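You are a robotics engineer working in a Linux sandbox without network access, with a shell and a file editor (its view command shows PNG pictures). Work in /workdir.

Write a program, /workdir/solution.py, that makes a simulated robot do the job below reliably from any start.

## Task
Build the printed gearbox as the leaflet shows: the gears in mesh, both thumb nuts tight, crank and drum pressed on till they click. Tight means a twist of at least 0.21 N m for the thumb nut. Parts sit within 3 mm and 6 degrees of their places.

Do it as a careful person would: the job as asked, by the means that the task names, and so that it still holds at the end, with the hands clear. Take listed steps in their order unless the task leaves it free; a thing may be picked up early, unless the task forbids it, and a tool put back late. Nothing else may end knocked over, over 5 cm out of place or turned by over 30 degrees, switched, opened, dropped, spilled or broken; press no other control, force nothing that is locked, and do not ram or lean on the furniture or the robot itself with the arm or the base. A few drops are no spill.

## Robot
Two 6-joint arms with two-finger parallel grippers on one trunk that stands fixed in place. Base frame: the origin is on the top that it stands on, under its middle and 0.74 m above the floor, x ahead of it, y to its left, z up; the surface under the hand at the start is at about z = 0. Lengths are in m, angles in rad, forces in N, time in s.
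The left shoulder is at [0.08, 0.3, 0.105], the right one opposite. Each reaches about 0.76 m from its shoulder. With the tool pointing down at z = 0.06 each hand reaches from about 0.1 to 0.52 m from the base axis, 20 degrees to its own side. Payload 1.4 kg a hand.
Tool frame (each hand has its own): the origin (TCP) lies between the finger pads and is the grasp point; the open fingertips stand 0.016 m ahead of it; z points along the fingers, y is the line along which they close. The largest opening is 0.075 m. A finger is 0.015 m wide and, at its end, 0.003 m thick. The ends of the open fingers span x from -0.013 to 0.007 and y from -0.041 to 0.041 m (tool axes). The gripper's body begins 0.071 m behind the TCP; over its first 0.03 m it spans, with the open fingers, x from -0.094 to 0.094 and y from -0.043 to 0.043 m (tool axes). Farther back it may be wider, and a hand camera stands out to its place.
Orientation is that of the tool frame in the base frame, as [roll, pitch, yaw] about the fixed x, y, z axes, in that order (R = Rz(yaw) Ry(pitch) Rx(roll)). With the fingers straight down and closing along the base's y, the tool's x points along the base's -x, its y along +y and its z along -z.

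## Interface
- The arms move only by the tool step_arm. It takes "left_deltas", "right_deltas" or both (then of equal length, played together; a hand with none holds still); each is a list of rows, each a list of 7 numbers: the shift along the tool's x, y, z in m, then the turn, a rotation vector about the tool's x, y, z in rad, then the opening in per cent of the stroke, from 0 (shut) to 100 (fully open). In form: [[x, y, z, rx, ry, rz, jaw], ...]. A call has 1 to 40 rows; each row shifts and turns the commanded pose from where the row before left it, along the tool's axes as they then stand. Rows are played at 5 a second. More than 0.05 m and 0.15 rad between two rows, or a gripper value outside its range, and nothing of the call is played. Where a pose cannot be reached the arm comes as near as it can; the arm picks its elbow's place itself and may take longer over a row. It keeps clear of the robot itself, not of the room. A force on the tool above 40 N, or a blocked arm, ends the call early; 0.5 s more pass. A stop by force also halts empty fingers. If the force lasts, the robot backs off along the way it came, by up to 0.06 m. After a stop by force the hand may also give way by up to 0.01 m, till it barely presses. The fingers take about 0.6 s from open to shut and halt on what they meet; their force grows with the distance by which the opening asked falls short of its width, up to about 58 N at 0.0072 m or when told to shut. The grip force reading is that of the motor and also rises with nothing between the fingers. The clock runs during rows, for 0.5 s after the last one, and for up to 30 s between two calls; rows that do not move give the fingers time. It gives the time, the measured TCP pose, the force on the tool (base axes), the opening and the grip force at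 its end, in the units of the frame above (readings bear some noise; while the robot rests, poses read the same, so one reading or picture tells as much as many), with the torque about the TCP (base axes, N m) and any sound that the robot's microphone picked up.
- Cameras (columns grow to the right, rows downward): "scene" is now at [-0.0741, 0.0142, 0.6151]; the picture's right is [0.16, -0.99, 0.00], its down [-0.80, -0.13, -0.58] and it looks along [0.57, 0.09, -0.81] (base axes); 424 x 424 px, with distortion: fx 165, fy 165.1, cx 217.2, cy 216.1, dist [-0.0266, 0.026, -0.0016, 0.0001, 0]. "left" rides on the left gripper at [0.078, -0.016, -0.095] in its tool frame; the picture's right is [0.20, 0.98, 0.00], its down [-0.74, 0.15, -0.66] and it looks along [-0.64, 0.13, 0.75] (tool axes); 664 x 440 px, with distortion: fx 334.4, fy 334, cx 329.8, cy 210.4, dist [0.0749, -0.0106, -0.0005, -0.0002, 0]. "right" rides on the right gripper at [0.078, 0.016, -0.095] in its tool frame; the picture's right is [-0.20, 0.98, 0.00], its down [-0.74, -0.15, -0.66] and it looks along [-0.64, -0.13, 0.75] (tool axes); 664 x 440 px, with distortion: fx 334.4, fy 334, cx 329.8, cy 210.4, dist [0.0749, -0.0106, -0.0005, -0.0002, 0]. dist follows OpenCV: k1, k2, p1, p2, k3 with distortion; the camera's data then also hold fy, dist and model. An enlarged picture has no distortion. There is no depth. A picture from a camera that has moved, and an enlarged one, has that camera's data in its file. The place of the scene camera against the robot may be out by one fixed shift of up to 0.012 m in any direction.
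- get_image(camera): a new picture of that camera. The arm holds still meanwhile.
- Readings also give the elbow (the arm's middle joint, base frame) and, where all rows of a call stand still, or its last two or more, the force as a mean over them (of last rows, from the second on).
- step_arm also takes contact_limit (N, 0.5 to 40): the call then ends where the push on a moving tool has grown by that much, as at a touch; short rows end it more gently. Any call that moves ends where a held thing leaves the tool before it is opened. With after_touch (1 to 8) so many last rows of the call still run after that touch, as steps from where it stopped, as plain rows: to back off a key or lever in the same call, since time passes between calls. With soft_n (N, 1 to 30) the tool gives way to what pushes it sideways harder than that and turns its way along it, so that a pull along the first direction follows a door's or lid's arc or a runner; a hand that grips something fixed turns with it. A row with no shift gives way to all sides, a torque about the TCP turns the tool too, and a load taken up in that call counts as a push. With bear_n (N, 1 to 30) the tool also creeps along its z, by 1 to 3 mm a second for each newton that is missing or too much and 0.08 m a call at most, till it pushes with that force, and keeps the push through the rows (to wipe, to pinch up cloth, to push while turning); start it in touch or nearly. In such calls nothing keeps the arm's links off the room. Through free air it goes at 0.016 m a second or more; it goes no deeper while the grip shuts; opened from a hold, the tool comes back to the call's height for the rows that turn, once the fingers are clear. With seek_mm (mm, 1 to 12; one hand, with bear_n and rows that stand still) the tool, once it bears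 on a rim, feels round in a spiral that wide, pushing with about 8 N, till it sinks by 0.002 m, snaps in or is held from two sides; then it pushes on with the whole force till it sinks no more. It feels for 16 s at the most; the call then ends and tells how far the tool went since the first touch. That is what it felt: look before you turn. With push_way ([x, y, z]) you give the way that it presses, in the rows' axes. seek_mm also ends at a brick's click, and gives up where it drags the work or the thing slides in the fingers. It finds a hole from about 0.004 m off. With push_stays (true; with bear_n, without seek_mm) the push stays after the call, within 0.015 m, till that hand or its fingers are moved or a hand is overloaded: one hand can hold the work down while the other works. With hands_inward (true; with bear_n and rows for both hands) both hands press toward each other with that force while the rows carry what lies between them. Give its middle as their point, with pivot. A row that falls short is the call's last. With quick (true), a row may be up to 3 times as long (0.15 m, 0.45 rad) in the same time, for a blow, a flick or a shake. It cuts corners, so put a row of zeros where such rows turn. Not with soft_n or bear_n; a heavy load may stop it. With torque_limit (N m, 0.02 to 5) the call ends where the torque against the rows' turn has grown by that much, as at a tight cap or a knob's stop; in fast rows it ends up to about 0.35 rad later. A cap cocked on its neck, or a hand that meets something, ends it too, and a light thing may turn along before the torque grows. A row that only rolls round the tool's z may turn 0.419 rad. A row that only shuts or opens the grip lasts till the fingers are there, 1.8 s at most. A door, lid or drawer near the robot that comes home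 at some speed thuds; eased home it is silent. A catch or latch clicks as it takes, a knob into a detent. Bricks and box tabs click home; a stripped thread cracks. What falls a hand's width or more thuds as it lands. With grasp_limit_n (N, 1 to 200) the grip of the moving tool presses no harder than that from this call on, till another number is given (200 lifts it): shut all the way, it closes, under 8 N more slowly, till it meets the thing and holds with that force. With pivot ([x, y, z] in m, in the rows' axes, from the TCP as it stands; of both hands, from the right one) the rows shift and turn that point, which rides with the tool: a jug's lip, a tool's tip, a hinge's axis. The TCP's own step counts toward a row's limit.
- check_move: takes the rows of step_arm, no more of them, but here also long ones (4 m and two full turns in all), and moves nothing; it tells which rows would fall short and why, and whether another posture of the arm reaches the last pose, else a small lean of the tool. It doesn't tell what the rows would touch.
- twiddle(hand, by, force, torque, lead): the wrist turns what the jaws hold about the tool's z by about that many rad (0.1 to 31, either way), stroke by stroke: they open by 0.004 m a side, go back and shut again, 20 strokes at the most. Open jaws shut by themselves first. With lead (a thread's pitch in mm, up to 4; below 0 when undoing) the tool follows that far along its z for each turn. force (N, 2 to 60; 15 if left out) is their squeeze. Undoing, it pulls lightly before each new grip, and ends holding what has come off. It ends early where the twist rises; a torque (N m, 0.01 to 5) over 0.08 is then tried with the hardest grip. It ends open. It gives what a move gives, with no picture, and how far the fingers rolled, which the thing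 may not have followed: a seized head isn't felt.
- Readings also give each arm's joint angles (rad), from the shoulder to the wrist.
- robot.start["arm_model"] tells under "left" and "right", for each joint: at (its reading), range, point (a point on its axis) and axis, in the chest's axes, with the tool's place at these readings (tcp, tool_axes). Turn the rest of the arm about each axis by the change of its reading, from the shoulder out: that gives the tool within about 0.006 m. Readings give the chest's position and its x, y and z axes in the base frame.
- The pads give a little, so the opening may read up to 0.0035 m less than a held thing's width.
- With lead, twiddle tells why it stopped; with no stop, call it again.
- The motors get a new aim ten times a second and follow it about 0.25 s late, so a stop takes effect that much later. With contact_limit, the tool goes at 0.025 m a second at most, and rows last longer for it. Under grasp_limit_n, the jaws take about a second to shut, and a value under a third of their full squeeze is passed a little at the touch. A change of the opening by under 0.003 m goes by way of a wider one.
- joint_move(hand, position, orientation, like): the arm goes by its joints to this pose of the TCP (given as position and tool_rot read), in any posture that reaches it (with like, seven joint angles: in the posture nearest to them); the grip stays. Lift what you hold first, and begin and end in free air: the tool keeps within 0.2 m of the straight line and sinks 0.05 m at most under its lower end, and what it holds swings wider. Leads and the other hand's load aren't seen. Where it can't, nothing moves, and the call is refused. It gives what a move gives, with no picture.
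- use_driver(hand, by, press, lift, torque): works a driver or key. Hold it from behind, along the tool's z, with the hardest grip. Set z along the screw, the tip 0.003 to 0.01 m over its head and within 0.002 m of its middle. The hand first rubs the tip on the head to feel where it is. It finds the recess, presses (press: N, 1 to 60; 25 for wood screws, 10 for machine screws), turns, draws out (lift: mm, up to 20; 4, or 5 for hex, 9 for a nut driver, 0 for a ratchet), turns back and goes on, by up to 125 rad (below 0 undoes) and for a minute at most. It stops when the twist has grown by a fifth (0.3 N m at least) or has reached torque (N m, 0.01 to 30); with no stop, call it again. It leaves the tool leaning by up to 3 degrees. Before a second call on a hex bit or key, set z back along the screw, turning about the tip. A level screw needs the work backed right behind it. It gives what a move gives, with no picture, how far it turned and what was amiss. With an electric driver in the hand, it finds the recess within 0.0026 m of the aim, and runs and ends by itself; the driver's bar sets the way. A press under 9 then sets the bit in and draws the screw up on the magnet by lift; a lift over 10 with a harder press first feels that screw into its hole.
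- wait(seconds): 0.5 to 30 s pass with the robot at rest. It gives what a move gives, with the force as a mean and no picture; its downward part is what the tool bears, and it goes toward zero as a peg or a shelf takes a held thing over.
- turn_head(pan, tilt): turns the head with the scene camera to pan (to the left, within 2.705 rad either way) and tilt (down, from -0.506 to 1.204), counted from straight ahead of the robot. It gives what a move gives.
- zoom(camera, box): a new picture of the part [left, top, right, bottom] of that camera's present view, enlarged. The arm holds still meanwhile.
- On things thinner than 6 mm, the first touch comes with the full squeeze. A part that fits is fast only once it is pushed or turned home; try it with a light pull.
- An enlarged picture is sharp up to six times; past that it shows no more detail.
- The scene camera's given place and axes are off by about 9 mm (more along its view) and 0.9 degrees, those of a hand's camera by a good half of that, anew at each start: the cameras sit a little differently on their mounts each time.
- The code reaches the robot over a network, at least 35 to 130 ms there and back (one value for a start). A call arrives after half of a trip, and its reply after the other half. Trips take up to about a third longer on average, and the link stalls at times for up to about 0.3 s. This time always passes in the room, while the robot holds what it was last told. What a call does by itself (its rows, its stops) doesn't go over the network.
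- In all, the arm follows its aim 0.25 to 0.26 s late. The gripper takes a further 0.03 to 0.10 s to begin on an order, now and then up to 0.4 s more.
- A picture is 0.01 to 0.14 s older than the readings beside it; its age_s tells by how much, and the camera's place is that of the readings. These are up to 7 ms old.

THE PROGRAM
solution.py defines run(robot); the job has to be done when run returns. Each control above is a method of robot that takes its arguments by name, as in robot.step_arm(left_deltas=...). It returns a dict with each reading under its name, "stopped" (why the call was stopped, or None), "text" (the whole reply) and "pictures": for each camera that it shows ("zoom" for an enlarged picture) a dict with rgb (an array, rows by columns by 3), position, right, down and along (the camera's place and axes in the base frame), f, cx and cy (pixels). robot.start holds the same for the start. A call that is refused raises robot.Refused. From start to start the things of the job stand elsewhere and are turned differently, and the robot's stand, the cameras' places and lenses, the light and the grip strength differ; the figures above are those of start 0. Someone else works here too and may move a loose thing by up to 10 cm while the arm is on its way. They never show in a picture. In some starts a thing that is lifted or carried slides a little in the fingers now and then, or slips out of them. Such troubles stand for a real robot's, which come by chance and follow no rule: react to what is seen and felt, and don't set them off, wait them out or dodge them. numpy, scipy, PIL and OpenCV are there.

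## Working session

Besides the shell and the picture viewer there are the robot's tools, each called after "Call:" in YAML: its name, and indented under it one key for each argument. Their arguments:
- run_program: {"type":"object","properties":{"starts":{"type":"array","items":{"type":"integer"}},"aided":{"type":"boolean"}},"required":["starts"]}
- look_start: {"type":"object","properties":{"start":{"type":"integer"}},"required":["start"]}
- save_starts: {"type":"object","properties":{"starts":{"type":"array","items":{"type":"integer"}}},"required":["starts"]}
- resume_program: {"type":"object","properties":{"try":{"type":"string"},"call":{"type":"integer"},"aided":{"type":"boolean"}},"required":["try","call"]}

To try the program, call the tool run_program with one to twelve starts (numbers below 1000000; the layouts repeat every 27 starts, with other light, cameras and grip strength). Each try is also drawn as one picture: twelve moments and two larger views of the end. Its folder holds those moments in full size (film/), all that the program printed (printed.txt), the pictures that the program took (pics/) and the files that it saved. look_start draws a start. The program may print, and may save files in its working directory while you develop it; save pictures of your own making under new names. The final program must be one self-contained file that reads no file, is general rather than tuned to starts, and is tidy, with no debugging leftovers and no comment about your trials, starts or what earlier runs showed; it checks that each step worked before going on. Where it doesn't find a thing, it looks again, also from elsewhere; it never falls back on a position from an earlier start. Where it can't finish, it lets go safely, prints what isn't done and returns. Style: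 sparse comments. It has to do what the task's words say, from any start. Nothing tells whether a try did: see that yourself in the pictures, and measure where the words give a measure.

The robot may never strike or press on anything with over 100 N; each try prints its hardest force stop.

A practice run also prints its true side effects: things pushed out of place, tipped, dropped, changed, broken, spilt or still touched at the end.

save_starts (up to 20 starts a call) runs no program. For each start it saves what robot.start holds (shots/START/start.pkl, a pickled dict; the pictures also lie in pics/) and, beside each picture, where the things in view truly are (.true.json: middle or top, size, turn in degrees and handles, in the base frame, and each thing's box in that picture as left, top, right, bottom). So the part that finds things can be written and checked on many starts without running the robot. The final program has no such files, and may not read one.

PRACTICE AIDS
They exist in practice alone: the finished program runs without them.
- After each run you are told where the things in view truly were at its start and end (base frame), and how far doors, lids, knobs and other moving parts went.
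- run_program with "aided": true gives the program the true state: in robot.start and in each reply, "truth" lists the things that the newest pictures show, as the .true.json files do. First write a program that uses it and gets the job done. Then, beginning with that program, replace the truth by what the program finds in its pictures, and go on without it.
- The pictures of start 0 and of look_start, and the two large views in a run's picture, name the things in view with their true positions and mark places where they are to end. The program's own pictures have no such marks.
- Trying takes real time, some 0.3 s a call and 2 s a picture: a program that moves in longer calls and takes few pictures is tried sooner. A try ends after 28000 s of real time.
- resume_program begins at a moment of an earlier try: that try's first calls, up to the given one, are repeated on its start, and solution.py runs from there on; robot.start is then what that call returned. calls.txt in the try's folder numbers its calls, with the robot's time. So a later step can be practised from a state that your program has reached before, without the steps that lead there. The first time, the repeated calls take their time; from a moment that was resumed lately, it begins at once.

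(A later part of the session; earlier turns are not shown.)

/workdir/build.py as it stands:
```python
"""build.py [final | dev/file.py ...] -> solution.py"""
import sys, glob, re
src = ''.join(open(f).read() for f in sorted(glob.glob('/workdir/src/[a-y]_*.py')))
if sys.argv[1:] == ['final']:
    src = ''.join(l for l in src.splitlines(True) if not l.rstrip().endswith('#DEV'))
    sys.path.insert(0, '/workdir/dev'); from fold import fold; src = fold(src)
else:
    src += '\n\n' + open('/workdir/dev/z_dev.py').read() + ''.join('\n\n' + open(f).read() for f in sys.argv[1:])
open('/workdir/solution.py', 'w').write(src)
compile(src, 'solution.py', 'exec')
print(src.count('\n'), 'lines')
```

Call:
run_program:
  starts: [13,40]
  aided: true

```text
start 13: the program ran to its end; ended at 112 s after 65 calls; force stops 0; side effects: none; picture: runs/047_start13/film.png
truly, at the start (base frame, m): gearbox base middle [0.201, 0.166, 0.033], turned -90.0 degrees; pillar middle [0.343, 0.033, 0.017], turned -118.0 degrees; pillar middle [0.281, -0.039, 0.017], turned -115.0 degrees; pillar middle [0.108, 0.111, 0.017], turned 6.0 degrees; pillar middle [0.37, 0.125, 0.017], turned -7.0 degrees; short spacer middle [0.092, -0.024, 0.006], turned -173.0 degrees; short spacer middle [0.185, -0.071, 0.006], turned 167.0 degrees; long spacer middle [0.397, 0.088, 0.011], turned -67.0 degrees; input pinion middle [-0.021, 0.303, 0.028], turned 4.0 degrees; output gear middle [0.001, 0.16, 0.017], turned -135.0 degrees; gearbox cover middle [0.309, 0.187, 0.004], turned -94.0 degrees; thumb nut middle [0.315, -0.092, 0.007], turned 57.0 degrees; thumb nut middle [0.455, 0.008, 0.007], turned -10.0 degrees; crank middle [0.385, 0.434, 0.015], turned 82.0 degrees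; winding drum middle [0.343, 0.366, 0.009], turned 24.0 degrees; gearbox leaflet middle [0.529, 0.288, 0.133], turned -91.0 degrees
truly, at the end (base frame, m): gearbox base middle [0.201, 0.166, 0.033], turned -90.0 degrees; pillar middle [0.343, 0.033, 0.017], turned -118.0 degrees; pillar middle [0.281, -0.039, 0.017], turned -115.0 degrees; pillar middle [0.108, 0.111, 0.017], turned 6.0 degrees; pillar middle [0.37, 0.125, 0.017], turned -7.0 degrees; short spacer middle [0.092, -0.024, 0.006], turned -173.0 degrees; short spacer middle [0.185, -0.071, 0.006], turned 167.0 degrees; long spacer middle [0.397, 0.088, 0.011], turned -67.0 degrees; double gear middle [0.165, 0.403, 0.011], turned -112.0 degrees; double gear middle [0.265, 0.476, 0.011], turned 50.0 degrees; input pinion middle [-0.038, 0.34, 0.028], turned 7.0 degrees; output gear middle [0.001, 0.16, 0.017], turned -135.0 degrees; gearbox cover middle [0.309, 0.187, 0.004], turned -94.0 degrees; thumb nut middle [0.315, -0.092, 0.007], turned 57.0 degrees; thumb nut middle [0.455, 0.008, 0.007], turned -10.0 degrees; crank middle [0.385, 0.434, 0.015], turned 82.0 degrees

start 40: the program ran to its end; ended at 60 s after 37 calls; force stops 0; side effects: none; picture: runs/047_start40/film.png
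truly, at the start (base frame, m): gearbox base middle [0.201, 0.166, 0.033], turned -90.0 degrees; pillar middle [0.343, 0.033, 0.017], turned -118.0 degrees; pillar middle [0.281, -0.039, 0.017], turned -115.0 degrees; pillar middle [0.108, 0.111, 0.017], turned 6.0 degrees; pillar middle [0.37, 0.125, 0.017], turned -7.0 degrees; short spacer middle [0.092, -0.024, 0.006], turned -173.0 degrees; short spacer middle [0.185, -0.071, 0.006], turned 167.0 degrees; long spacer middle [0.397, 0.088, 0.011], turned -67.0 degrees; input pinion middle [-0.021, 0.303, 0.028], turned 4.0 degrees; output gear middle [0.001, 0.16, 0.017], turned -135.0 degrees; gearbox cover middle [0.309, 0.187, 0.004], turned -94.0 degrees; thumb nut middle [0.315, -0.092, 0.007], turned 57.0 degrees; thumb nut middle [0.455, 0.008, 0.007], turned -10.0 degrees; crank middle [0.385, 0.434, 0.015], turned 82.0 degrees; winding drum middle [0.343, 0.366, 0.009], turned 24.0 degrees; gearbox leaflet middle [0.529, 0.288, 0.133], turned -91.0 degrees
truly, at the end (base frame, m): gearbox base middle [0.201, 0.166, 0.033], turned -90.0 degrees; pillar middle [0.343, 0.033, 0.017], turned -118.0 degrees; pillar middle [0.281, -0.039, 0.017], turned -115.0 degrees; pillar middle [0.108, 0.111, 0.017], turned 6.0 degrees; pillar middle [0.37, 0.125, 0.017], turned -7.0 degrees; short spacer middle [0.092, -0.024, 0.006], turned -173.0 degrees; short spacer middle [0.185, -0.071, 0.006], turned 167.0 degrees; long spacer middle [0.397, 0.088, 0.011], turned -67.0 degrees; double gear middle [0.165, 0.403, 0.011], turned -112.0 degrees; double gear middle [0.265, 0.476, 0.011], turned 50.0 degrees; input pinion middle [-0.021, 0.303, 0.028], turned 4.0 degrees; output gear middle [0.001, 0.16, 0.017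], turned -135.0 degrees; gearbox cover middle [0.309, 0.187, 0.004], turned -94.0 degrees; thumb nut middle [0.315, -0.092, 0.007], turned 57.0 degrees; thumb nut middle [0.455, 0.008, 0.007], turned -10.0 degrees; crank middle [0.385, 0.434, 0.015], turned 82.0 degrees
```

```bash
cd /workdir; for s in 13 40; do echo == $s; sed -n '/FORCE/,$p' runs/047_start$s/log.txt | cut -c1-260; done; cat runs/047_start13/calls.txt | sed -n 30,42p | cut -c1-160
```

```text
== 13
[32 43s] FORCE input pinion (-27.3 305.9 0.0 yaw 4.0 lean 0.0) 3.16
[32 43s] NUDGE input pinion left cost 7.89 (-27.3 305.9 0.0 yaw 4.0 lean 0.0) along [-27.   46.8   0. ] lean 34.38
[33 43s]   travel left stops 4 lack 0.00
[35 60s]   sight input pinion score 0.87 share 0.90 moved [3.8 1.5 2.3] (-23.5 307.4 2.3 yaw 3.3 lean 0.2) truth [-21. 303.  28.] err [-2.5  4.5  2.3] yaw 4.0 tilt 0
[38 68s]   pushed [ 0.9 -0.2 -0. ] [-1.7 -1.3 -0.5]
[39 72s] TROUBLE Trouble('the input pinion had to be pushed into the open')
[40 72s]   travel left stops 3 lack 0.00
[42 79s]   travel right stops 2 lack 0.00
[53 80s] INSPECT input pinion [-42.2 343.2  15. ] truth [-38. 340.  28.] err [ -4.2   3.2 -13. ] yaw 7.0 tilt 0
[54 80s]   travel left stops 3 lack 0.00
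[56 99s]   patches [(1.0, array([ 0.6, -0.2,  0. ]))]
[58 99s]   travel left stops 2 lack 0.00
[60 102s]   patches [(1.0, array([-0.6,  0.1,  0. ]))]
[61 102s]   any input pinion 0.93 [0.94, 0.94] (-42.2 342.8 0.9 yaw 6.6 lean 0.4) rivals [(0.93, 0), (0.34, 9), (0.34, 12), (0.3, 8), (0.26, 13), (0.77, 2), (0.13, 165), (0.14, 177), (0.4, 5), (0.18, 9), (0.13, 168), (0.25, 21)] truth [-38. 340.  28.] err [-4.
[61 102s] MISSING [] [('input pinion', '(-42.2 342.8 0.9 yaw 6.6 lean 0.0)')]
[62 102s]   travel left stops 3 lack 0.00
[64 111s]   travel right stops 2 lack 0.00
== 40
[32 41s] FORCE input pinion (-27.4 303.5 0.0 yaw 5.0 lean 0.0) 3.24
[32 41s] NUDGE input pinion left cost 6.30 (-27.4 303.5 0.0 yaw 5.0 lean 0.0) along [-43.7  31.7   0. ] lean 34.38
[33 41s]   check 22 left hand would fall short: row 21 (row 21: the arm would meet the robot's body; short by 0.013 m and 0.0 rad; another posture of the arm reaches the last pose)
[33 41s] TROUBLE NoWay('there is no free way')
[33 41s] MISSING [] [('input pinion', '(-27.4 303.5 0.0 yaw 5.0 lean 0.0)')]
[34 41s]   travel left stops 2 lack 0.00
[36 59s]   travel right stops 2 lack 0.00
30 38.8 s check_move
31 42.6 s step_arm
32 42.7 s zoom
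33 56.2 s check_move
34 60.4 s step_arm
35 60.5 s zoom
36 61.8 s step_arm
37 64.5 s step_arm
38 67.8 s step_arm
39 71.6 s step_arm
40 71.8 s check_move
41 78.9 s step_arm
42 79.0 s check_move
```

```bash
cd /workdir; python3 build.py; nproc
```

```text
2341 lines
2
```

Call:
run_program:
  starts: [125,136,137,138,139,140,141,142,143,144,145,146]

```text
start 125: the program ran to its end; ended at 1124 s after 719 calls; force stops 0; side effects: none; picture: runs/048_start125/film.png
truly, at the start (base frame, m): gearbox base middle [0.333, 0.082, 0.033], turned -77.0 degrees; pillar middle [0.221, -0.034, 0.017], turned -51.0 degrees; pillar middle [0.189, -0.094, 0.017], turned 14.0 degrees; pillar middle [0.311, -0.204, 0.017], turned 101.0 degrees; pillar middle [0.224, -0.188, 0.017], turned 123.0 degrees; short spacer middle [0.321, -0.154, 0.006], turned -93.0 degrees; short spacer middle [0.151, 0.035, 0.006], turned -155.0 degrees; long spacer middle [0.123, -0.165, 0.011], turned -51.0 degrees; double gear middle [0.163, 0.137, 0.011], turned -171.0 degrees; double gear middle [0.169, 0.224, 0.011], turned 140.0 degrees; input pinion middle [0.205, 0.357, 0.028], turned -63.0 degrees; output gear middle [0.31, 0.273, 0.017], turned 55.0 degrees; gearbox cover middle [0.528, -0.152, 0.004], turned 24.0 degrees; thumb nut middle [0.369, -0.159, 0.007], turned 13.0 degrees; thumb nut middle [0.268, -0.116, 0.007], turned 113.0 degrees; crank middle [0.472, 0.304, 0.015], turned 63.0 degrees
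truly, at the end (base frame, m): gearbox base middle [0.333, 0.082, 0.033], turned -77.0 degrees; pillar middle [0.293, 0.18, 0.029], turned 40.0 degrees; pillar middle [0.341, -0.025, 0.029], turned -172.0 degrees; double gear middle [0.329, 0.1, 0.023], turned -155.0 degrees; double gear middle [0.338, 0.063, 0.034], turned 88.0 degrees; input pinion middle [0.32, 0.137, 0.04], turned -65.0 degrees; output gear middle [0.346, 0.026, 0.051], turned 57.0 degrees; gearbox cover middle [0.333, 0.081, 0.05], turned 103.0 degrees; thumb nut middle [0.374, -0.017, 0.061], turned 40.0 degrees; thumb nut middle [0.293, 0.18, 0.061], turned -146.0 degrees; crank middle [0.323, 0.125, 0.073], turned -77.0 degrees; winding drum middle [0.346, 0.026, 0.067], turned -92.0 degrees; new hot end middle [0.305, -0.33, 0.007], turned -90.0 degrees; burnt hot end middle [0.435, -0.365, 0.007], turned -90.0 degrees; print head stand middle [0.315, -0.475, 0.026], turned -90.0 degrees
Setback: the cover slipped out of the fingers.
Setback: the thumb nut slipped out of the fingers.
The thumb nut is tight at 0.53 N m.
Setback: stopped in row 14 (right hand): the held thing left the tool; the commanded pose is now the measured one.
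The thumb nut is tight at 0.47 N m.
The crank has clicked.
The winding drum has clicked.
The gearbox is built.

start 136: the program ran to its end; ended at 1128 s after 699 calls; force stops 0; side effects: none; picture: runs/048_start136/film.png
truly, at the start (base frame, m): gearbox base middle [0.332, 0.017, 0.033], turned -90.0 degrees; pillar middle [0.616, -0.148, 0.017], turned -19.0 degrees; pillar middle [0.242, -0.146, 0.017], turned -123.0 degrees; pillar middle [0.218, 0.081, 0.017], turned -164.0 degrees; pillar middle [0.415, -0.246, 0.017], turned -179.0 degrees; short spacer middle [0.197, 0.02, 0.006], turned -163.0 degrees; short spacer middle [0.199, -0.052, 0.006], turned -26.0 degrees; long spacer middle [0.257, -0.203, 0.011], turned 49.0 degrees; double gear middle [0.32, 0.286, 0.011], turned 116.0 degrees; double gear middle [0.444, 0.29, 0.011], turned -171.0 degrees; input pinion middle [0.338, 0.36, 0.028], turned 152.0 degrees; output gear middle [0.183, 0.315, 0.017], turned 73.0 degrees; gearbox cover middle [0.422, 0.062, 0.004], turned -90.0 degrees; thumb nut middle [0.535, -0.141, 0.007], turned -10.0 degrees; thumb nut middle [0.089, -0.14, 0.007], turned 108.0 degrees; crank middle [0.288, 0.205, 0.015], turned 140.0 degrees
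truly, at the end (base frame, m): gearbox base middle [0.332, 0.017, 0.033], turned -90.0 degrees; pillar middle [0.316, 0.122, 0.029], turned -148.0 degrees; pillar middle [0.315, -0.088, 0.029], turned -110.0 degrees; double gear middle [0.333, 0.036, 0.023], turned 12.0 degrees; double gear middle [0.332, -0.002, 0.034], turned 111.0 degrees; input pinion middle [0.333, 0.074, 0.04], turned 137.0 degrees; output gear middle [0.332, -0.04, 0.051], turned 61.0 degrees; gearbox cover middle [0.332, 0.017, 0.05], turned -90.0 degrees; thumb nut middle [0.349, -0.088, 0.061], turned 52.0 degrees; thumb nut middle [0.316, 0.122, 0.061], turned 137.0 degrees; crank middle [0.333, 0.062, 0.073], turned -90.0 degrees; winding drum middle [0.332, -0.04, 0.067], turned 123.0 degrees; new hot end middle [0.305, -0.33, 0.007], turned -90.0 degrees; print head stand middle [0.315, -0.475, 0.026], turned -90.0 degrees; burnt hot end middle [0.435, -0.365, 0.007], turned -90.0 degrees
Setback: the pillar slipped out of the fingers.
The thumb nut is tight at 0.50 N m.
Setback: the thumb nut does not go on.
The thumb nut is tight at 0.47 N m.
The crank has clicked.
The winding drum has clicked.
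The gearbox is built.

start 137: the program ran to its end; ended at 1619 s after 1010 calls; force stops 0; side effects: ph burnt tipped; ph burnt was pushed out of place; picture: runs/048_start137/film.png
truly, at the start (base frame, m): gearbox base middle [0.333, 0.077, 0.033], turned -84.0 degrees; pillar middle [0.275, -0.078, 0.017], turned -20.0 degrees; pillar middle [0.399, -0.097, 0.017], turned -90.0 degrees; pillar middle [0.397, -0.182, 0.017], turned 123.0 degrees; pillar middle [0.467, -0.264, 0.017], turned -180.0 degrees; short spacer middle [0.202, -0.248, 0.006], turned 162.0 degrees; short spacer middle [0.079, -0.067, 0.006], turned -113.0 degrees; long spacer middle [0.34, -0.253, 0.011], turned -157.0 degrees; double gear middle [0.225, 0.373, 0.011], turned -79.0 degrees; double gear middle [0.443, 0.387, 0.011], turned 58.0 degrees; input pinion middle [0.492, 0.199, 0.028], turned -80.0 degrees; output gear middle [0.194, 0.102, 0.017], turned 0.0 degrees; gearbox cover middle [0.469, 0.0, 0.004], turned -87.0 degrees; thumb nut middle [0.237, -0.159, 0.007], turned 132.0 degrees; thumb nut middle [0.328, -0.151, 0.007], turned -124.0 degrees; crank middle [0.384, 0.257, 0.015], turned 121.0 degrees
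truly, at the end (base frame, m): gearbox base middle [0.333, 0.077, 0.033], turned -84.0 degrees; pillar middle [0.305, 0.179, 0.029], turned 19.0 degrees; pillar middle [0.327, -0.03, 0.029], turned -163.0 degrees; double gear middle [0.331, 0.096, 0.023], turned -126.0 degrees; double gear middle [0.335, 0.058, 0.034], turned 81.0 degrees; input pinion middle [0.327, 0.133, 0.04], turned 0.0 degrees; output gear middle [0.339, 0.02, 0.051], turned -5.0 degrees; gearbox cover middle [0.333, 0.076, 0.05], turned -84.0 degrees; thumb nut middle [0.306, 0.179, 0.061], turned -106.0 degrees; thumb nut middle [0.361, -0.026, 0.061], turned 127.0 degrees; crank middle [0.328, 0.121, 0.073], turned -84.0 degrees; winding drum middle [0.339, 0.02, 0.067], turned -12.0 degrees; new hot end middle [0.305, -0.33, 0.007], turned -90.0 degrees; print head stand middle [0.315, -0.475, 0.026], turned -90.0 degrees; cooling fan middle [0.445, -0.45, 0.005], turned -90.0 degrees
Setback: the long spacer slipped out of the fingers.
Setback: the long spacer is not where it was.
Setback: the long spacer is not where it was.
Setback: the long spacer is not where it was.
Setback: the long spacer is not where it was.
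Setback: the long spacer is not where it was.
The thumb nut is tight at 0.61 N m.
The thumb nut is tight at 0.50 N m.
The crank has clicked.
The winding drum has clicked.
The gearbox is built.

start 138: the program ran to its end; ended at 1073 s after 623 calls; force stops 0; side effects: none; picture: runs/048_start138/film.png
truly, at the start (base frame, m): gearbox base middle [0.308, 0.159, 0.033], turned -98.0 degrees; pillar middle [0.32, -0.175, 0.017], turned -85.0 degrees; pillar middle [0.149, 0.27, 0.017], turned 113.0 degrees; pillar middle [0.244, -0.015, 0.017], turned 67.0 degrees; pillar middle [0.504, 0.141, 0.017], turned -30.0 degrees; short spacer middle [0.517, -0.156, 0.006], turned 152.0 degrees; long spacer middle [0.497, 0.219, 0.011], turned -109.0 degrees; double gear middle [0.244, 0.359, 0.011], turned 67.0 degrees; input pinion middle [0.319, 0.376, 0.028], turned 147.0 degrees; output gear middle [0.396, 0.449, 0.017], turned -91.0 degrees; gearbox cover middle [0.43, 0.135, 0.004], turned -90.0 degrees; thumb nut middle [0.289, -0.019, 0.007], turned 41.0 degrees; thumb nut middle [0.184, 0.051, 0.007], turned 39.0 degrees; crank middle [0.495, 0.307, 0.015], turned 109.0 degrees; winding drum middle [0.433, 0.375, 0.009], turned 92.0 degrees; burnt hot end middle [0.435, -0.265, 0.007], turned -90.0 degrees
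truly, at the end (base frame, m): gearbox base middle [0.308, 0.159, 0.033], turned -98.0 degrees; pillar middle [0.276, 0.057, 0.029], turned -35.0 degrees; pillar middle [0.306, 0.265, 0.029], turned 48.0 degrees; pillar middle [0.34, 0.26, 0.029], turned 41.0 degrees; long spacer middle [0.299, 0.102, 0.023], turned -9.0 degrees; double gear middle [0.305, 0.14, 0.034], turned 10.0 degrees; double gear middle [0.31, 0.178, 0.023], turned -63.0 degrees; input pinion middle [0.316, 0.215, 0.04], turned 81.0 degrees; output gear middle [0.299, 0.102, 0.051], turned -26.0 degrees; gearbox cover middle [0.307, 0.158, 0.05], turned -98.0 degrees; thumb nut middle [0.306, 0.265, 0.061], turned 62.0 degrees; thumb nut middle [0.309, 0.052, 0.061], turned 135.0 degrees; crank middle [0.314, 0.203, 0.073], turned -98.0 degrees; winding drum middle [0.299, 0.102, 0.067], turned 52.0 degrees; print head stand middle [0.315, -0.375, 0.026], turned -90.0 degrees; new hot end middle [0.305, -0.23, 0.007], turned -90.0 degrees
The thumb nut is tight at 0.52 N m.
The thumb nut is tight at 0.46 N m.
The crank has clicked.
The winding drum has clicked.
The gearbox is built.

start 139: the program ran to its end; ended at 978 s after 599 calls; force stops 0; side effects: none; picture: runs/048_start139/film.png
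truly, at the start (base frame, m): gearbox base middle [0.328, 0.04, 0.033], turned -84.0 degrees; pillar middle [0.478, -0.211, 0.017], turned 126.0 degrees; pillar middle [0.154, -0.032, 0.017], turned -119.0 degrees; pillar middle [0.067, -0.083, 0.017], turned 66.0 degrees; pillar middle [0.124, -0.196, 0.017], turned 93.0 degrees; long spacer middle [0.304, -0.125, 0.011], turned 65.0 degrees; double gear middle [0.211, -0.013, 0.011], turned -94.0 degrees; double gear middle [0.271, 0.346, 0.011], turned -170.0 degrees; input pinion middle [0.224, 0.162, 0.028], turned -36.0 degrees; output gear middle [0.324, 0.261, 0.017], turned -92.0 degrees; gearbox cover middle [0.459, 0.09, 0.004], turned -87.0 degrees; thumb nut middle [0.149, 0.012, 0.007], turned -96.0 degrees; thumb nut middle [0.365, -0.174, 0.007], turned -129.0 degrees; crank middle [0.193, 0.075, 0.015], turned -104.0 degrees; winding drum middle [0.436, 0.263, 0.009], turned 24.0 degrees; burnt hot end middle [0.435, -0.365, 0.007], turned -90.0 degrees
truly, at the end (base frame, m): gearbox base middle [0.329, 0.04, 0.033], turned -84.0 degrees; pillar middle [0.323, -0.067, 0.029], turned -123.0 degrees; pillar middle [0.301, 0.143, 0.029], turned 99.0 degrees; double gear middle [0.331, 0.021, 0.034], turned -33.0 degrees; double gear middle [0.327, 0.059, 0.023], turned 102.0 degrees; input pinion middle [0.323, 0.096, 0.04], turned -60.0 degrees; output gear middle [0.335, -0.017, 0.051], turned -20.0 degrees; gearbox cover middle [0.329, 0.039, 0.05], turned -84.0 degrees; thumb nut middle [0.301, 0.142, 0.061], turned -51.0 degrees; thumb nut middle [0.357, -0.063, 0.061], turned -126.0 degrees; crank middle [0.324, 0.084, 0.073], turned -84.0 degrees; winding drum middle [0.335, -0.017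, 0.067], turned 6.0 degrees; new hot end middle [0.305, -0.33, 0.007], turned -90.0 degrees; burnt hot end middle [0.435, -0.365, 0.007], turned -90.0 degrees; print head stand middle [0.315, -0.475, 0.026], turned -90.0 degrees
Setback: the cover is not where it was.
The thumb nut is tight at 0.47 N m.
The thumb nut is tight at 0.49 N m.
The crank has clicked.
The winding drum has clicked.
The gearbox is built.

start 140: the program ran to its end; ended at 1086 s after 638 calls; force stops 0; side effects: none; picture: runs/048_start140/film.png
truly, at the start (base frame, m): gearbox base middle [0.286, 0.081, 0.033], turned -88.0 degrees; pillar middle [0.479, -0.109, 0.017], turned -140.0 degrees; pillar middle [0.251, -0.148, 0.017], turned 178.0 degrees; pillar middle [0.434, -0.12, 0.017], turned 170.0 degrees; pillar middle [0.12, -0.046, 0.017], turned 57.0 degrees; short spacer middle [0.399, -0.204, 0.006], turned -74.0 degrees; long spacer middle [0.368, -0.096, 0.011], turned -22.0 degrees; double gear middle [0.382, 0.448, 0.011], turned -175.0 degrees; double gear middle [0.122, 0.081, 0.011], turned 145.0 degrees; output gear middle [0.366, 0.346, 0.017], turned 25.0 degrees; gearbox cover middle [0.409, 0.12, 0.004], turned -77.0 degrees; thumb nut middle [0.502, -0.067, 0.007], turned 86.0 degrees; thumb nut middle [0.082, -0.113, 0.007], turned 166.0 degrees; winding drum middle [0.445, 0.327, 0.009], turned 35.0 degrees; burnt hot end middle [0.385, -0.315, 0.007], turned -90.0 degrees; cooling fan middle [0.395, -0.4, 0.005], turned -90.0 degrees
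truly, at the end (base frame, m): gearbox base middle [0.286, 0.081, 0.033], turned -87.0 degrees; pillar middle [0.274, -0.025, 0.029], turned -118.0 degrees; pillar middle [0.264, 0.186, 0.029], turned 77.0 degrees; double gear middle [0.287, 0.062, 0.034], turned 5.0 degrees; double gear middle [0.285, 0.1, 0.023], turned 123.0 degrees; input pinion middle [0.283, 0.138, 0.04], turned 176.0 degrees; output gear middle [0.288, 0.024, 0.051], turned 46.0 degrees; gearbox cover middle [0.286, 0.081, 0.05], turned -87.0 degrees; thumb nut middle [0.308, -0.023, 0.061], turned 71.0 degrees; thumb nut middle [0.264, 0.185, 0.061], turned 109.0 degrees; crank middle [0.284, 0.126, 0.073], turned -87.0 degrees; winding drum middle [0.288, 0.024, 0.067], turned -52.0 degrees; new hot end middle [0.255, -0.28, 0.007], turned -90.0 degrees; burnt hot end middle [0.385, -0.315, 0.007], turned -90.0 degrees; print head stand middle [0.265, -0.425, 0.026], turned -90.0 degrees; cooling fan middle [0.395, -0.4, 0.005], turned -90.0 degrees
The thumb nut is tight at 0.63 N m.
The thumb nut is tight at 0.50 N m.
The crank has clicked.
The winding drum has clicked.
The gearbox is built.

start 141: the program ran to its end; ended at 1784 s after 1133 calls; force stops 8, the hardest at 47 N; side effects: none; picture: runs/048_start141/film.png
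truly, at the start (base frame, m): gearbox base middle [0.399, 0.055, 0.033], turned 44.0 degrees; pillar middle [0.553, -0.111, 0.017], turned 116.0 degrees; pillar middle [0.22, -0.177, 0.017], turned -157.0 degrees; pillar middle [0.303, -0.273, 0.017], turned 115.0 degrees; pillar middle [0.487, -0.149, 0.017], turned 120.0 degrees; short spacer middle [0.434, -0.144, 0.006], turned -159.0 degrees; short spacer middle [0.202, -0.248, 0.006], turned 136.0 degrees; long spacer middle [0.164, -0.188, 0.011], turned 0.0 degrees; double gear middle [0.456, 0.233, 0.011], turned -35.0 degrees; double gear middle [0.226, 0.25, 0.011], turned 110.0 degrees; input pinion middle [0.376, 0.29, 0.028], turned 136.0 degrees; output gear middle [0.253, 0.373, 0.017], turned 123.0 degrees; gearbox cover middle [0.168, 0.05, 0.004], turned 123.0 degrees; thumb nut middle [0.293, -0.21, 0.007], turned -3.0 degrees; thumb nut middle [0.382, -0.179, 0.007], turned -33.0 degrees; crank middle [0.282, -0.131, 0.015], turned 173.0 degrees
truly, at the end (base frame, m): gearbox base middle [0.398, 0.055, 0.033], turned 44.0 degrees; pillar middle [0.462, 0.141, 0.029], turned 15.0 degrees; pillar middle [0.311, -0.005, 0.029], turned -79.0 degrees; pillar middle [0.335, -0.03, 0.029], turned 144.0 degrees; double gear middle [0.412, 0.068, 0.034], turned -150.0 degrees; double gear middle [0.385, 0.042, 0.023], turned 112.0 degrees; input pinion middle [0.357, 0.016, 0.04], turned 117.0 degrees; output gear middle [0.439, 0.095, 0.051], turned 106.0 degrees; gearbox cover middle [0.398, 0.055, 0.05], turned -136.0 degrees; thumb nut middle [0.462, 0.14, 0.061], turned -152.0 degrees; thumb nut middle [0.334, -0.03, 0.061], turned -32.0 degrees; crank middle [0.366, 0.024, 0.073], turned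 44.0 degrees; winding drum middle [0.439, 0.095, 0.067], turned -94.0 degrees; new hot end middle [0.305, -0.33, 0.007], turned -90.0 degrees; burnt hot end middle [0.435, -0.365, 0.007], turned -90.0 degrees; print head stand middle [0.315, -0.475, 0.026], turned -90.0 degrees
Setback: the fingers missed the short spacer.
Setback: stopped in row 3 (right hand): the force on the tool passed its limit at 41 N (the readings are from after the stop); the commanded pose is now the measured one.
Setback: the fingers missed the short spacer.
Setback: stopped in row 3 (right hand): the force on the tool passed its limit at 47 N (the readings are from after the stop); the commanded pose is now the measured one.
Setback: the fingers missed the short spacer.
Setback: the fingers missed the short spacer.
Setback: the fingers missed the short spacer.
Setback: the output gear is not on its seat.
Setback: the output gear is not where it was.
Setback: the output gear is not on its seat.
Setback: the thumb nut slipped out of the fingers.
The thumb nut is tight at 0.48 N m.
The thumb nut is tight at 0.56 N m.
Setback: the crank slipped out of the fingers.
The crank has clicked.
The winding drum has clicked.
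The gearbox is built.

start 142: the program ran to its end; ended at 1266 s after 826 calls; force stops 0; side effects: none; picture: runs/048_start142/film.png
truly, at the start (base frame, m): gearbox base middle [0.334, 0.058, 0.033], turned -88.0 degrees; pillar middle [0.164, -0.028, 0.017], turned 106.0 degrees; pillar middle [0.191, -0.132, 0.017], turned 108.0 degrees; pillar middle [0.387, -0.307, 0.017], turned -79.0 degrees; pillar middle [0.422, -0.288, 0.017], turned 174.0 degrees; short spacer middle [0.446, -0.241, 0.006], turned 68.0 degrees; short spacer middle [0.505, -0.15, 0.006], turned -2.0 degrees; long spacer middle [0.443, -0.104, 0.011], turned -162.0 degrees; double gear middle [0.215, 0.123, 0.011], turned -81.0 degrees; double gear middle [0.281, 0.256, 0.011], turned 166.0 degrees; input pinion middle [0.201, 0.048, 0.028], turned 120.0 degrees; output gear middle [0.427, 0.251, 0.017], turned -172.0 degrees; gearbox cover middle [0.456, 0.061, 0.004], turned -94.0 degrees; thumb nut middle [0.234, -0.161, 0.007], turned 0.0 degrees; thumb nut middle [0.376, -0.135, 0.007], turned -57.0 degrees; crank middle [0.357, 0.249, 0.015], turned -119.0 degrees
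truly, at the end (base frame, m): gearbox base middle [0.335, 0.058, 0.033], turned -88.0 degrees; pillar middle [0.314, 0.162, 0.029], turned 111.0 degrees; pillar middle [0.322, -0.048, 0.029], turned -124.0 degrees; double gear middle [0.335, 0.077, 0.023], turned -88.0 degrees; double gear middle [0.336, 0.039, 0.034], turned 110.0 degrees; input pinion middle [0.333, 0.115, 0.04], turned 167.0 degrees; output gear middle [0.337, 0.001, 0.051], turned -79.0 degrees; gearbox cover middle [0.335, 0.058, 0.05], turned -88.0 degrees; thumb nut middle [0.314, 0.162, 0.061], turned 111.0 degrees; thumb nut middle [0.356, -0.046, 0.061], turned -54.0 degrees; crank middle [0.333, 0.103, 0.073], turned -88.0 degrees; winding drum middle [0.337, 0.001, 0.067], turned 128.0 degrees; new hot end middle [0.305, -0.33, 0.007], turned -90.0 degrees; print head stand middle [0.315, -0.475, 0.026], turned -90.0 degrees; burnt hot end middle [0.435, -0.365, 0.007], turned -90.0 degrees
The thumb nut is tight at 0.56 N m.
Setback: the thumb nut does not screw down.
The thumb nut is tight at 0.67 N m.
The thumb nut is tight at 0.47 N m.
The crank has clicked.
The winding drum has clicked.
The gearbox is built.

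start 143: the program ran to its end; ended at 1617 s after 1049 calls; force stops 0; side effects: none; picture: runs/048_start143/film.png
truly, at the start (base frame, m): gearbox base middle [0.321, 0.183, 0.033], turned -87.0 degrees; pillar middle [0.344, 0.015, 0.017], turned -152.0 degrees; pillar middle [0.415, -0.073, 0.017], turned -178.0 degrees; pillar middle [0.173, -0.024, 0.017], turned -162.0 degrees; pillar middle [0.426, -0.193, 0.017], turned -158.0 degrees; long spacer middle [0.188, -0.106, 0.011], turned 152.0 degrees; double gear middle [0.183, 0.301, 0.011], turned -61.0 degrees; input pinion middle [0.429, 0.489, 0.028], turned -95.0 degrees; output gear middle [0.203, 0.118, 0.017], turned -55.0 degrees; gearbox cover middle [0.453, 0.162, 0.004], turned -81.0 degrees; thumb nut middle [0.383, -0.119, 0.007], turned 54.0 degrees; thumb nut middle [0.356, -0.042, 0.007], turned 1.0 degrees; crank middle [0.384, 0.408, 0.015], turned 28.0 degrees; burnt hot end middle [0.435, -0.265, 0.007], turned -90.0 degrees; cooling fan middle [0.445, -0.35, 0.005], turned -90.0 degrees; print head stand middle [0.315, -0.375, 0.026], turned -90.0 degrees
truly, at the end (base frame, m): gearbox base middle [0.321, 0.183, 0.033], turned -87.0 degrees; pillar middle [0.298, 0.286, 0.029], turned -148.0 degrees; pillar middle [0.31, 0.077, 0.029], turned -85.0 degrees; double gear middle [0.322, 0.164, 0.034], turned 180.0 degrees; double gear middle [0.32, 0.202, 0.023], turned 63.0 degrees; input pinion middle [0.318, 0.24, 0.04], turned 45.0 degrees; output gear middle [0.324, 0.126, 0.051], turned 68.0 degrees; gearbox cover middle [0.321, 0.183, 0.05], turned -87.0 degrees; thumb nut middle [0.343, 0.079, 0.061], turned 85.0 degrees; thumb nut middle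 [0.298, 0.287, 0.061], turned -30.0 degrees; crank middle [0.502, 0.466, 0.009], turned -162.0 degrees; winding drum middle [0.267, 0.41, 0.009], turned -176.0 degrees; print head stand middle [0.315, -0.375, 0.026], turned -90.0 degrees; new hot end middle [0.305, -0.23, 0.007], turned -90.0 degrees; burnt hot end middle [0.435, -0.265, 0.007], turned -90.0 degrees; cooling fan middle [0.445, -0.35, 0.005], turned -90.0 degrees
Setback: the fingers missed the short spacer.
Setback: the pillar slipped out of the fingers.
Setback: stopped in row 5 (left hand): the held thing left the tool; the commanded pose is now the measured one.
The thumb nut is tight at 0.47 N m.
Setback: the thumb nut slipped out of the fingers.
The thumb nut is tight at 0.48 N m.
Setback: the crank slipped out of the fingers.
Setback: the crank slipped out of the fingers.
Setback: no crank is in reach.
Setback: the crank slipped out of the fingers.
Setback: the crank had to be pushed into the open.
Setback: no crank is in reach.
Setback: no crank is in reach.
Setback: no crank is in reach.
Setback: no crank is in reach.
Setback: no crank is in reach.
Setback: no crank is in reach.
Setback: no crank is in reach.
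Given up: the crank cannot be taken this way. Not done: crank on A, winding drum on D

start 144: the program ran to its end; ended at 1226 s after 789 calls; force stops 0; side effects: none; picture: runs/048_start144/film.png
truly, at the start (base frame, m): gearbox base middle [0.289, 0.114, 0.033], turned -97.0 degrees; pillar middle [0.095, 0.075, 0.017], turned -168.0 degrees; pillar middle [0.528, -0.03, 0.017], turned -163.0 degrees; pillar middle [0.243, -0.097, 0.017], turned 173.0 degrees; pillar middle [0.391, 0.209, 0.017], turned -166.0 degrees; short spacer middle [0.076, -0.169, 0.006], turned 42.0 degrees; long spacer middle [0.098, 0.024, 0.011], turned 55.0 degrees; double gear middle [0.158, 0.314, 0.011], turned -28.0 degrees; double gear middle [0.173, 0.175, 0.011], turned 55.0 degrees; input pinion middle [0.153, 0.085, 0.028], turned -49.0 degrees; output gear middle [0.275, 0.402, 0.017], turned 53.0 degrees; gearbox cover middle [0.401, -0.067, 0.004], turned -91.0 degrees; thumb nut middle [0.149, -0.101, 0.007], turned -17.0 degrees; thumb nut middle [0.353, -0.266, 0.007], turned 169.0 degrees; crank middle [0.25, 0.327, 0.015], turned -28.0 degrees; winding drum middle [0.387, 0.341, 0.009], turned 127.0 degrees
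truly, at the end (base frame, m): gearbox base middle [0.285, 0.108, 0.033], turned -88.0 degrees; pillar middle [0.265, 0.212, 0.029], turned -109.0 degrees; pillar middle [0.272, 0.002, 0.029], turned -153.0 degrees; pillar middle [0.299, 0.213, 0.029], turned -151.0 degrees; double gear middle [0.286, 0.089, 0.034], turned -159.0 degrees; double gear middle [0.285, 0.127, 0.023], turned -23.0 degrees; input pinion middle [0.284, 0.165, 0.04], turned -78.0 degrees; output gear middle [0.287, 0.051, 0.051], turned 128.0 degrees; gearbox cover middle [0.285, 0.108, 0.05], turned -88.0 degrees; thumb nut middle [0.265, 0.212, 0.061], turned 5.0 degrees; thumb nut middle [0.305, 0.003, 0.061], turned -150.0 degrees; crank middle [0.284, 0.153, 0.073], turned -88.0 degrees; winding drum middle [0.287, 0.051, 0.067], turned 75.0 degrees; new hot end middle [0.255, -0.28, 0.007], turned -90.0 degrees; burnt hot end middle [0.385, -0.315, 0.007], turned -90.0 degrees; print head stand middle [0.265, -0.425, 0.026], turned -90.0 degrees
Setback: the base is not where it was.
Setback: the base is not where it was.
The thumb nut is tight at 0.53 N m.
Setback: the thumb nut does not screw down.
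Setback: the thumb nut does not screw down.
The thumb nut is tight at 0.50 N m.
The crank has clicked.
The winding drum has clicked.
The gearbox is built.

start 145: the program ran to its end; ended at 1055 s after 598 calls; force stops 0; side effects: none; picture: runs/048_start145/film.png
truly, at the start (base frame, m): gearbox base middle [0.304, 0.027, 0.033], turned -89.0 degrees; pillar middle [0.448, -0.142, 0.017], turned -74.0 degrees; pillar middle [0.215, 0.017, 0.017], turned 71.0 degrees; pillar middle [0.599, -0.155, 0.017], turned -103.0 degrees; pillar middle [0.197, 0.086, 0.017], turned -160.0 degrees; short spacer middle [0.427, -0.186, 0.006], turned 106.0 degrees; long spacer middle [0.165, -0.115, 0.011], turned 108.0 degrees; double gear middle [0.147, -0.029, 0.011], turned 0.0 degrees; double gear middle [0.468, 0.39, 0.011], turned 68.0 degrees; input pinion middle [0.362, 0.368, 0.028], turned 157.0 degrees; output gear middle [0.428, 0.275, 0.017], turned -36.0 degrees; gearbox cover middle [0.472, 0.028, 0.004], turned -87.0 degrees; thumb nut middle [0.182, -0.192, 0.007], turned 77.0 degrees; thumb nut middle [0.397, -0.245, 0.007], turned 72.0 degrees; crank middle [0.155, 0.195, 0.015], turned -174.0 degrees; winding drum middle [0.293, 0.357, 0.009], turned 20.0 degrees
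truly, at the end (base frame, m): gearbox base middle [0.305, 0.027, 0.033], turned -89.0 degrees; pillar middle [0.289, -0.079, 0.029], turned -20.0 degrees; pillar middle [0.287, 0.132, 0.029], turned -153.0 degrees; double gear middle [0.305, 0.046, 0.023], turned -23.0 degrees; double gear middle [0.305, 0.008, 0.034], turned -14.0 degrees; input pinion middle [0.304, 0.084, 0.04], turned 139.0 degrees; output gear middle [0.306, -0.03, 0.051], turned -19.0 degrees; gearbox cover middle [0.304, 0.026, 0.05], turned -89.0 degrees; thumb nut middle [0.286, 0.132, 0.061], turned 72.0 degrees; thumb nut middle [0.323, -0.078, 0.061], turned 95.0 degrees; crank middle [0.304, 0.072, 0.073], turned -89.0 degrees; winding drum middle [0.306, -0.03, 0.067], turned 61.0 degrees; new hot end middle [0.305, -0.33, 0.007], turned -90.0 degrees; burnt hot end middle [0.435, -0.365, 0.007], turned -90.0 degrees; print head stand middle [0.315, -0.475, 0.026], turned -90.0 degrees; cooling fan middle [0.445, -0.45, 0.005], turned -90.0 degrees
The thumb nut is tight at 0.48 N m.
The thumb nut is tight at 0.60 N m.
The crank has clicked.
The winding drum has clicked.
The gearbox is built.

start 146: the program ran to its end; ended at 952 s after 585 calls; force stops 0; side effects: none; picture: runs/048_start146/film.png
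truly, at the start (base frame, m): gearbox base middle [0.321, 0.039, 0.033], turned -86.0 degrees; pillar middle [0.094, 0.182, 0.017], turned 35.0 degrees; pillar middle [0.236, -0.138, 0.017], turned 116.0 degrees; pillar middle [0.375, -0.193, 0.017], turned -147.0 degrees; pillar middle [0.497, 0.123, 0.017], turned -59.0 degrees; short spacer middle [0.52, -0.231, 0.006], turned 56.0 degrees; short spacer middle [0.239, -0.013, 0.006], turned -177.0 degrees; long spacer middle [0.29, -0.208, 0.011], turned 23.0 degrees; double gear middle [0.111, -0.027, 0.011], turned 115.0 degrees; double gear middle [0.254, 0.23, 0.011], turned -1.0 degrees; input pinion middle [0.204, 0.158, 0.028], turned 72.0 degrees; output gear middle [0.259, 0.389, 0.017], turned 125.0 degrees; gearbox cover middle [0.421, 0.059, 0.004], turned -89.0 degrees; thumb nut middle [0.477, -0.223, 0.007], turned 80.0 degrees; thumb nut middle [0.368, -0.147, 0.007], turned -98.0 degrees; crank middle [0.475, 0.266, 0.015], turned -35.0 degrees
truly, at the end (base frame, m): gearbox base middle [0.321, 0.039, 0.033], turned -86.0 degrees; pillar middle [0.297, 0.143, 0.029], turned 135.0 degrees; pillar middle [0.311, -0.067, 0.029], turned -166.0 degrees; pillar middle [0.33, 0.145, 0.029], turned 23.0 degrees; double gear middle [0.322, 0.02, 0.034], turned 115.0 degrees; double gear middle [0.32, 0.058, 0.023], turned -92.0 degrees; input pinion middle [0.317, 0.096, 0.04], turned 106.0 degrees; output gear middle [0.325, -0.018, 0.051], turned 11.0 degrees; gearbox cover middle [0.321, 0.038, 0.05], turned -86.0 degrees; thumb nut middle [0.345, -0.065, 0.061], turned 100.0 degrees; thumb nut middle [0.297, 0.142, 0.061], turned -113.0 degrees; crank middle [0.318, 0.083, 0.073], turned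 -86.0 degrees; winding drum middle [0.325, -0.018, 0.067], turned -74.0 degrees; new hot end middle [0.305, -0.33, 0.007], turned -90.0 degrees; print head stand middle [0.315, -0.475, 0.026], turned -90.0 degrees; burnt hot end middle [0.435, -0.365, 0.007], turned -90.0 degrees
The thumb nut is tight at 0.46 N m.
The thumb nut is tight at 0.52 N m.
The crank has clicked.
The winding drum has clicked.
The gearbox is built.
```

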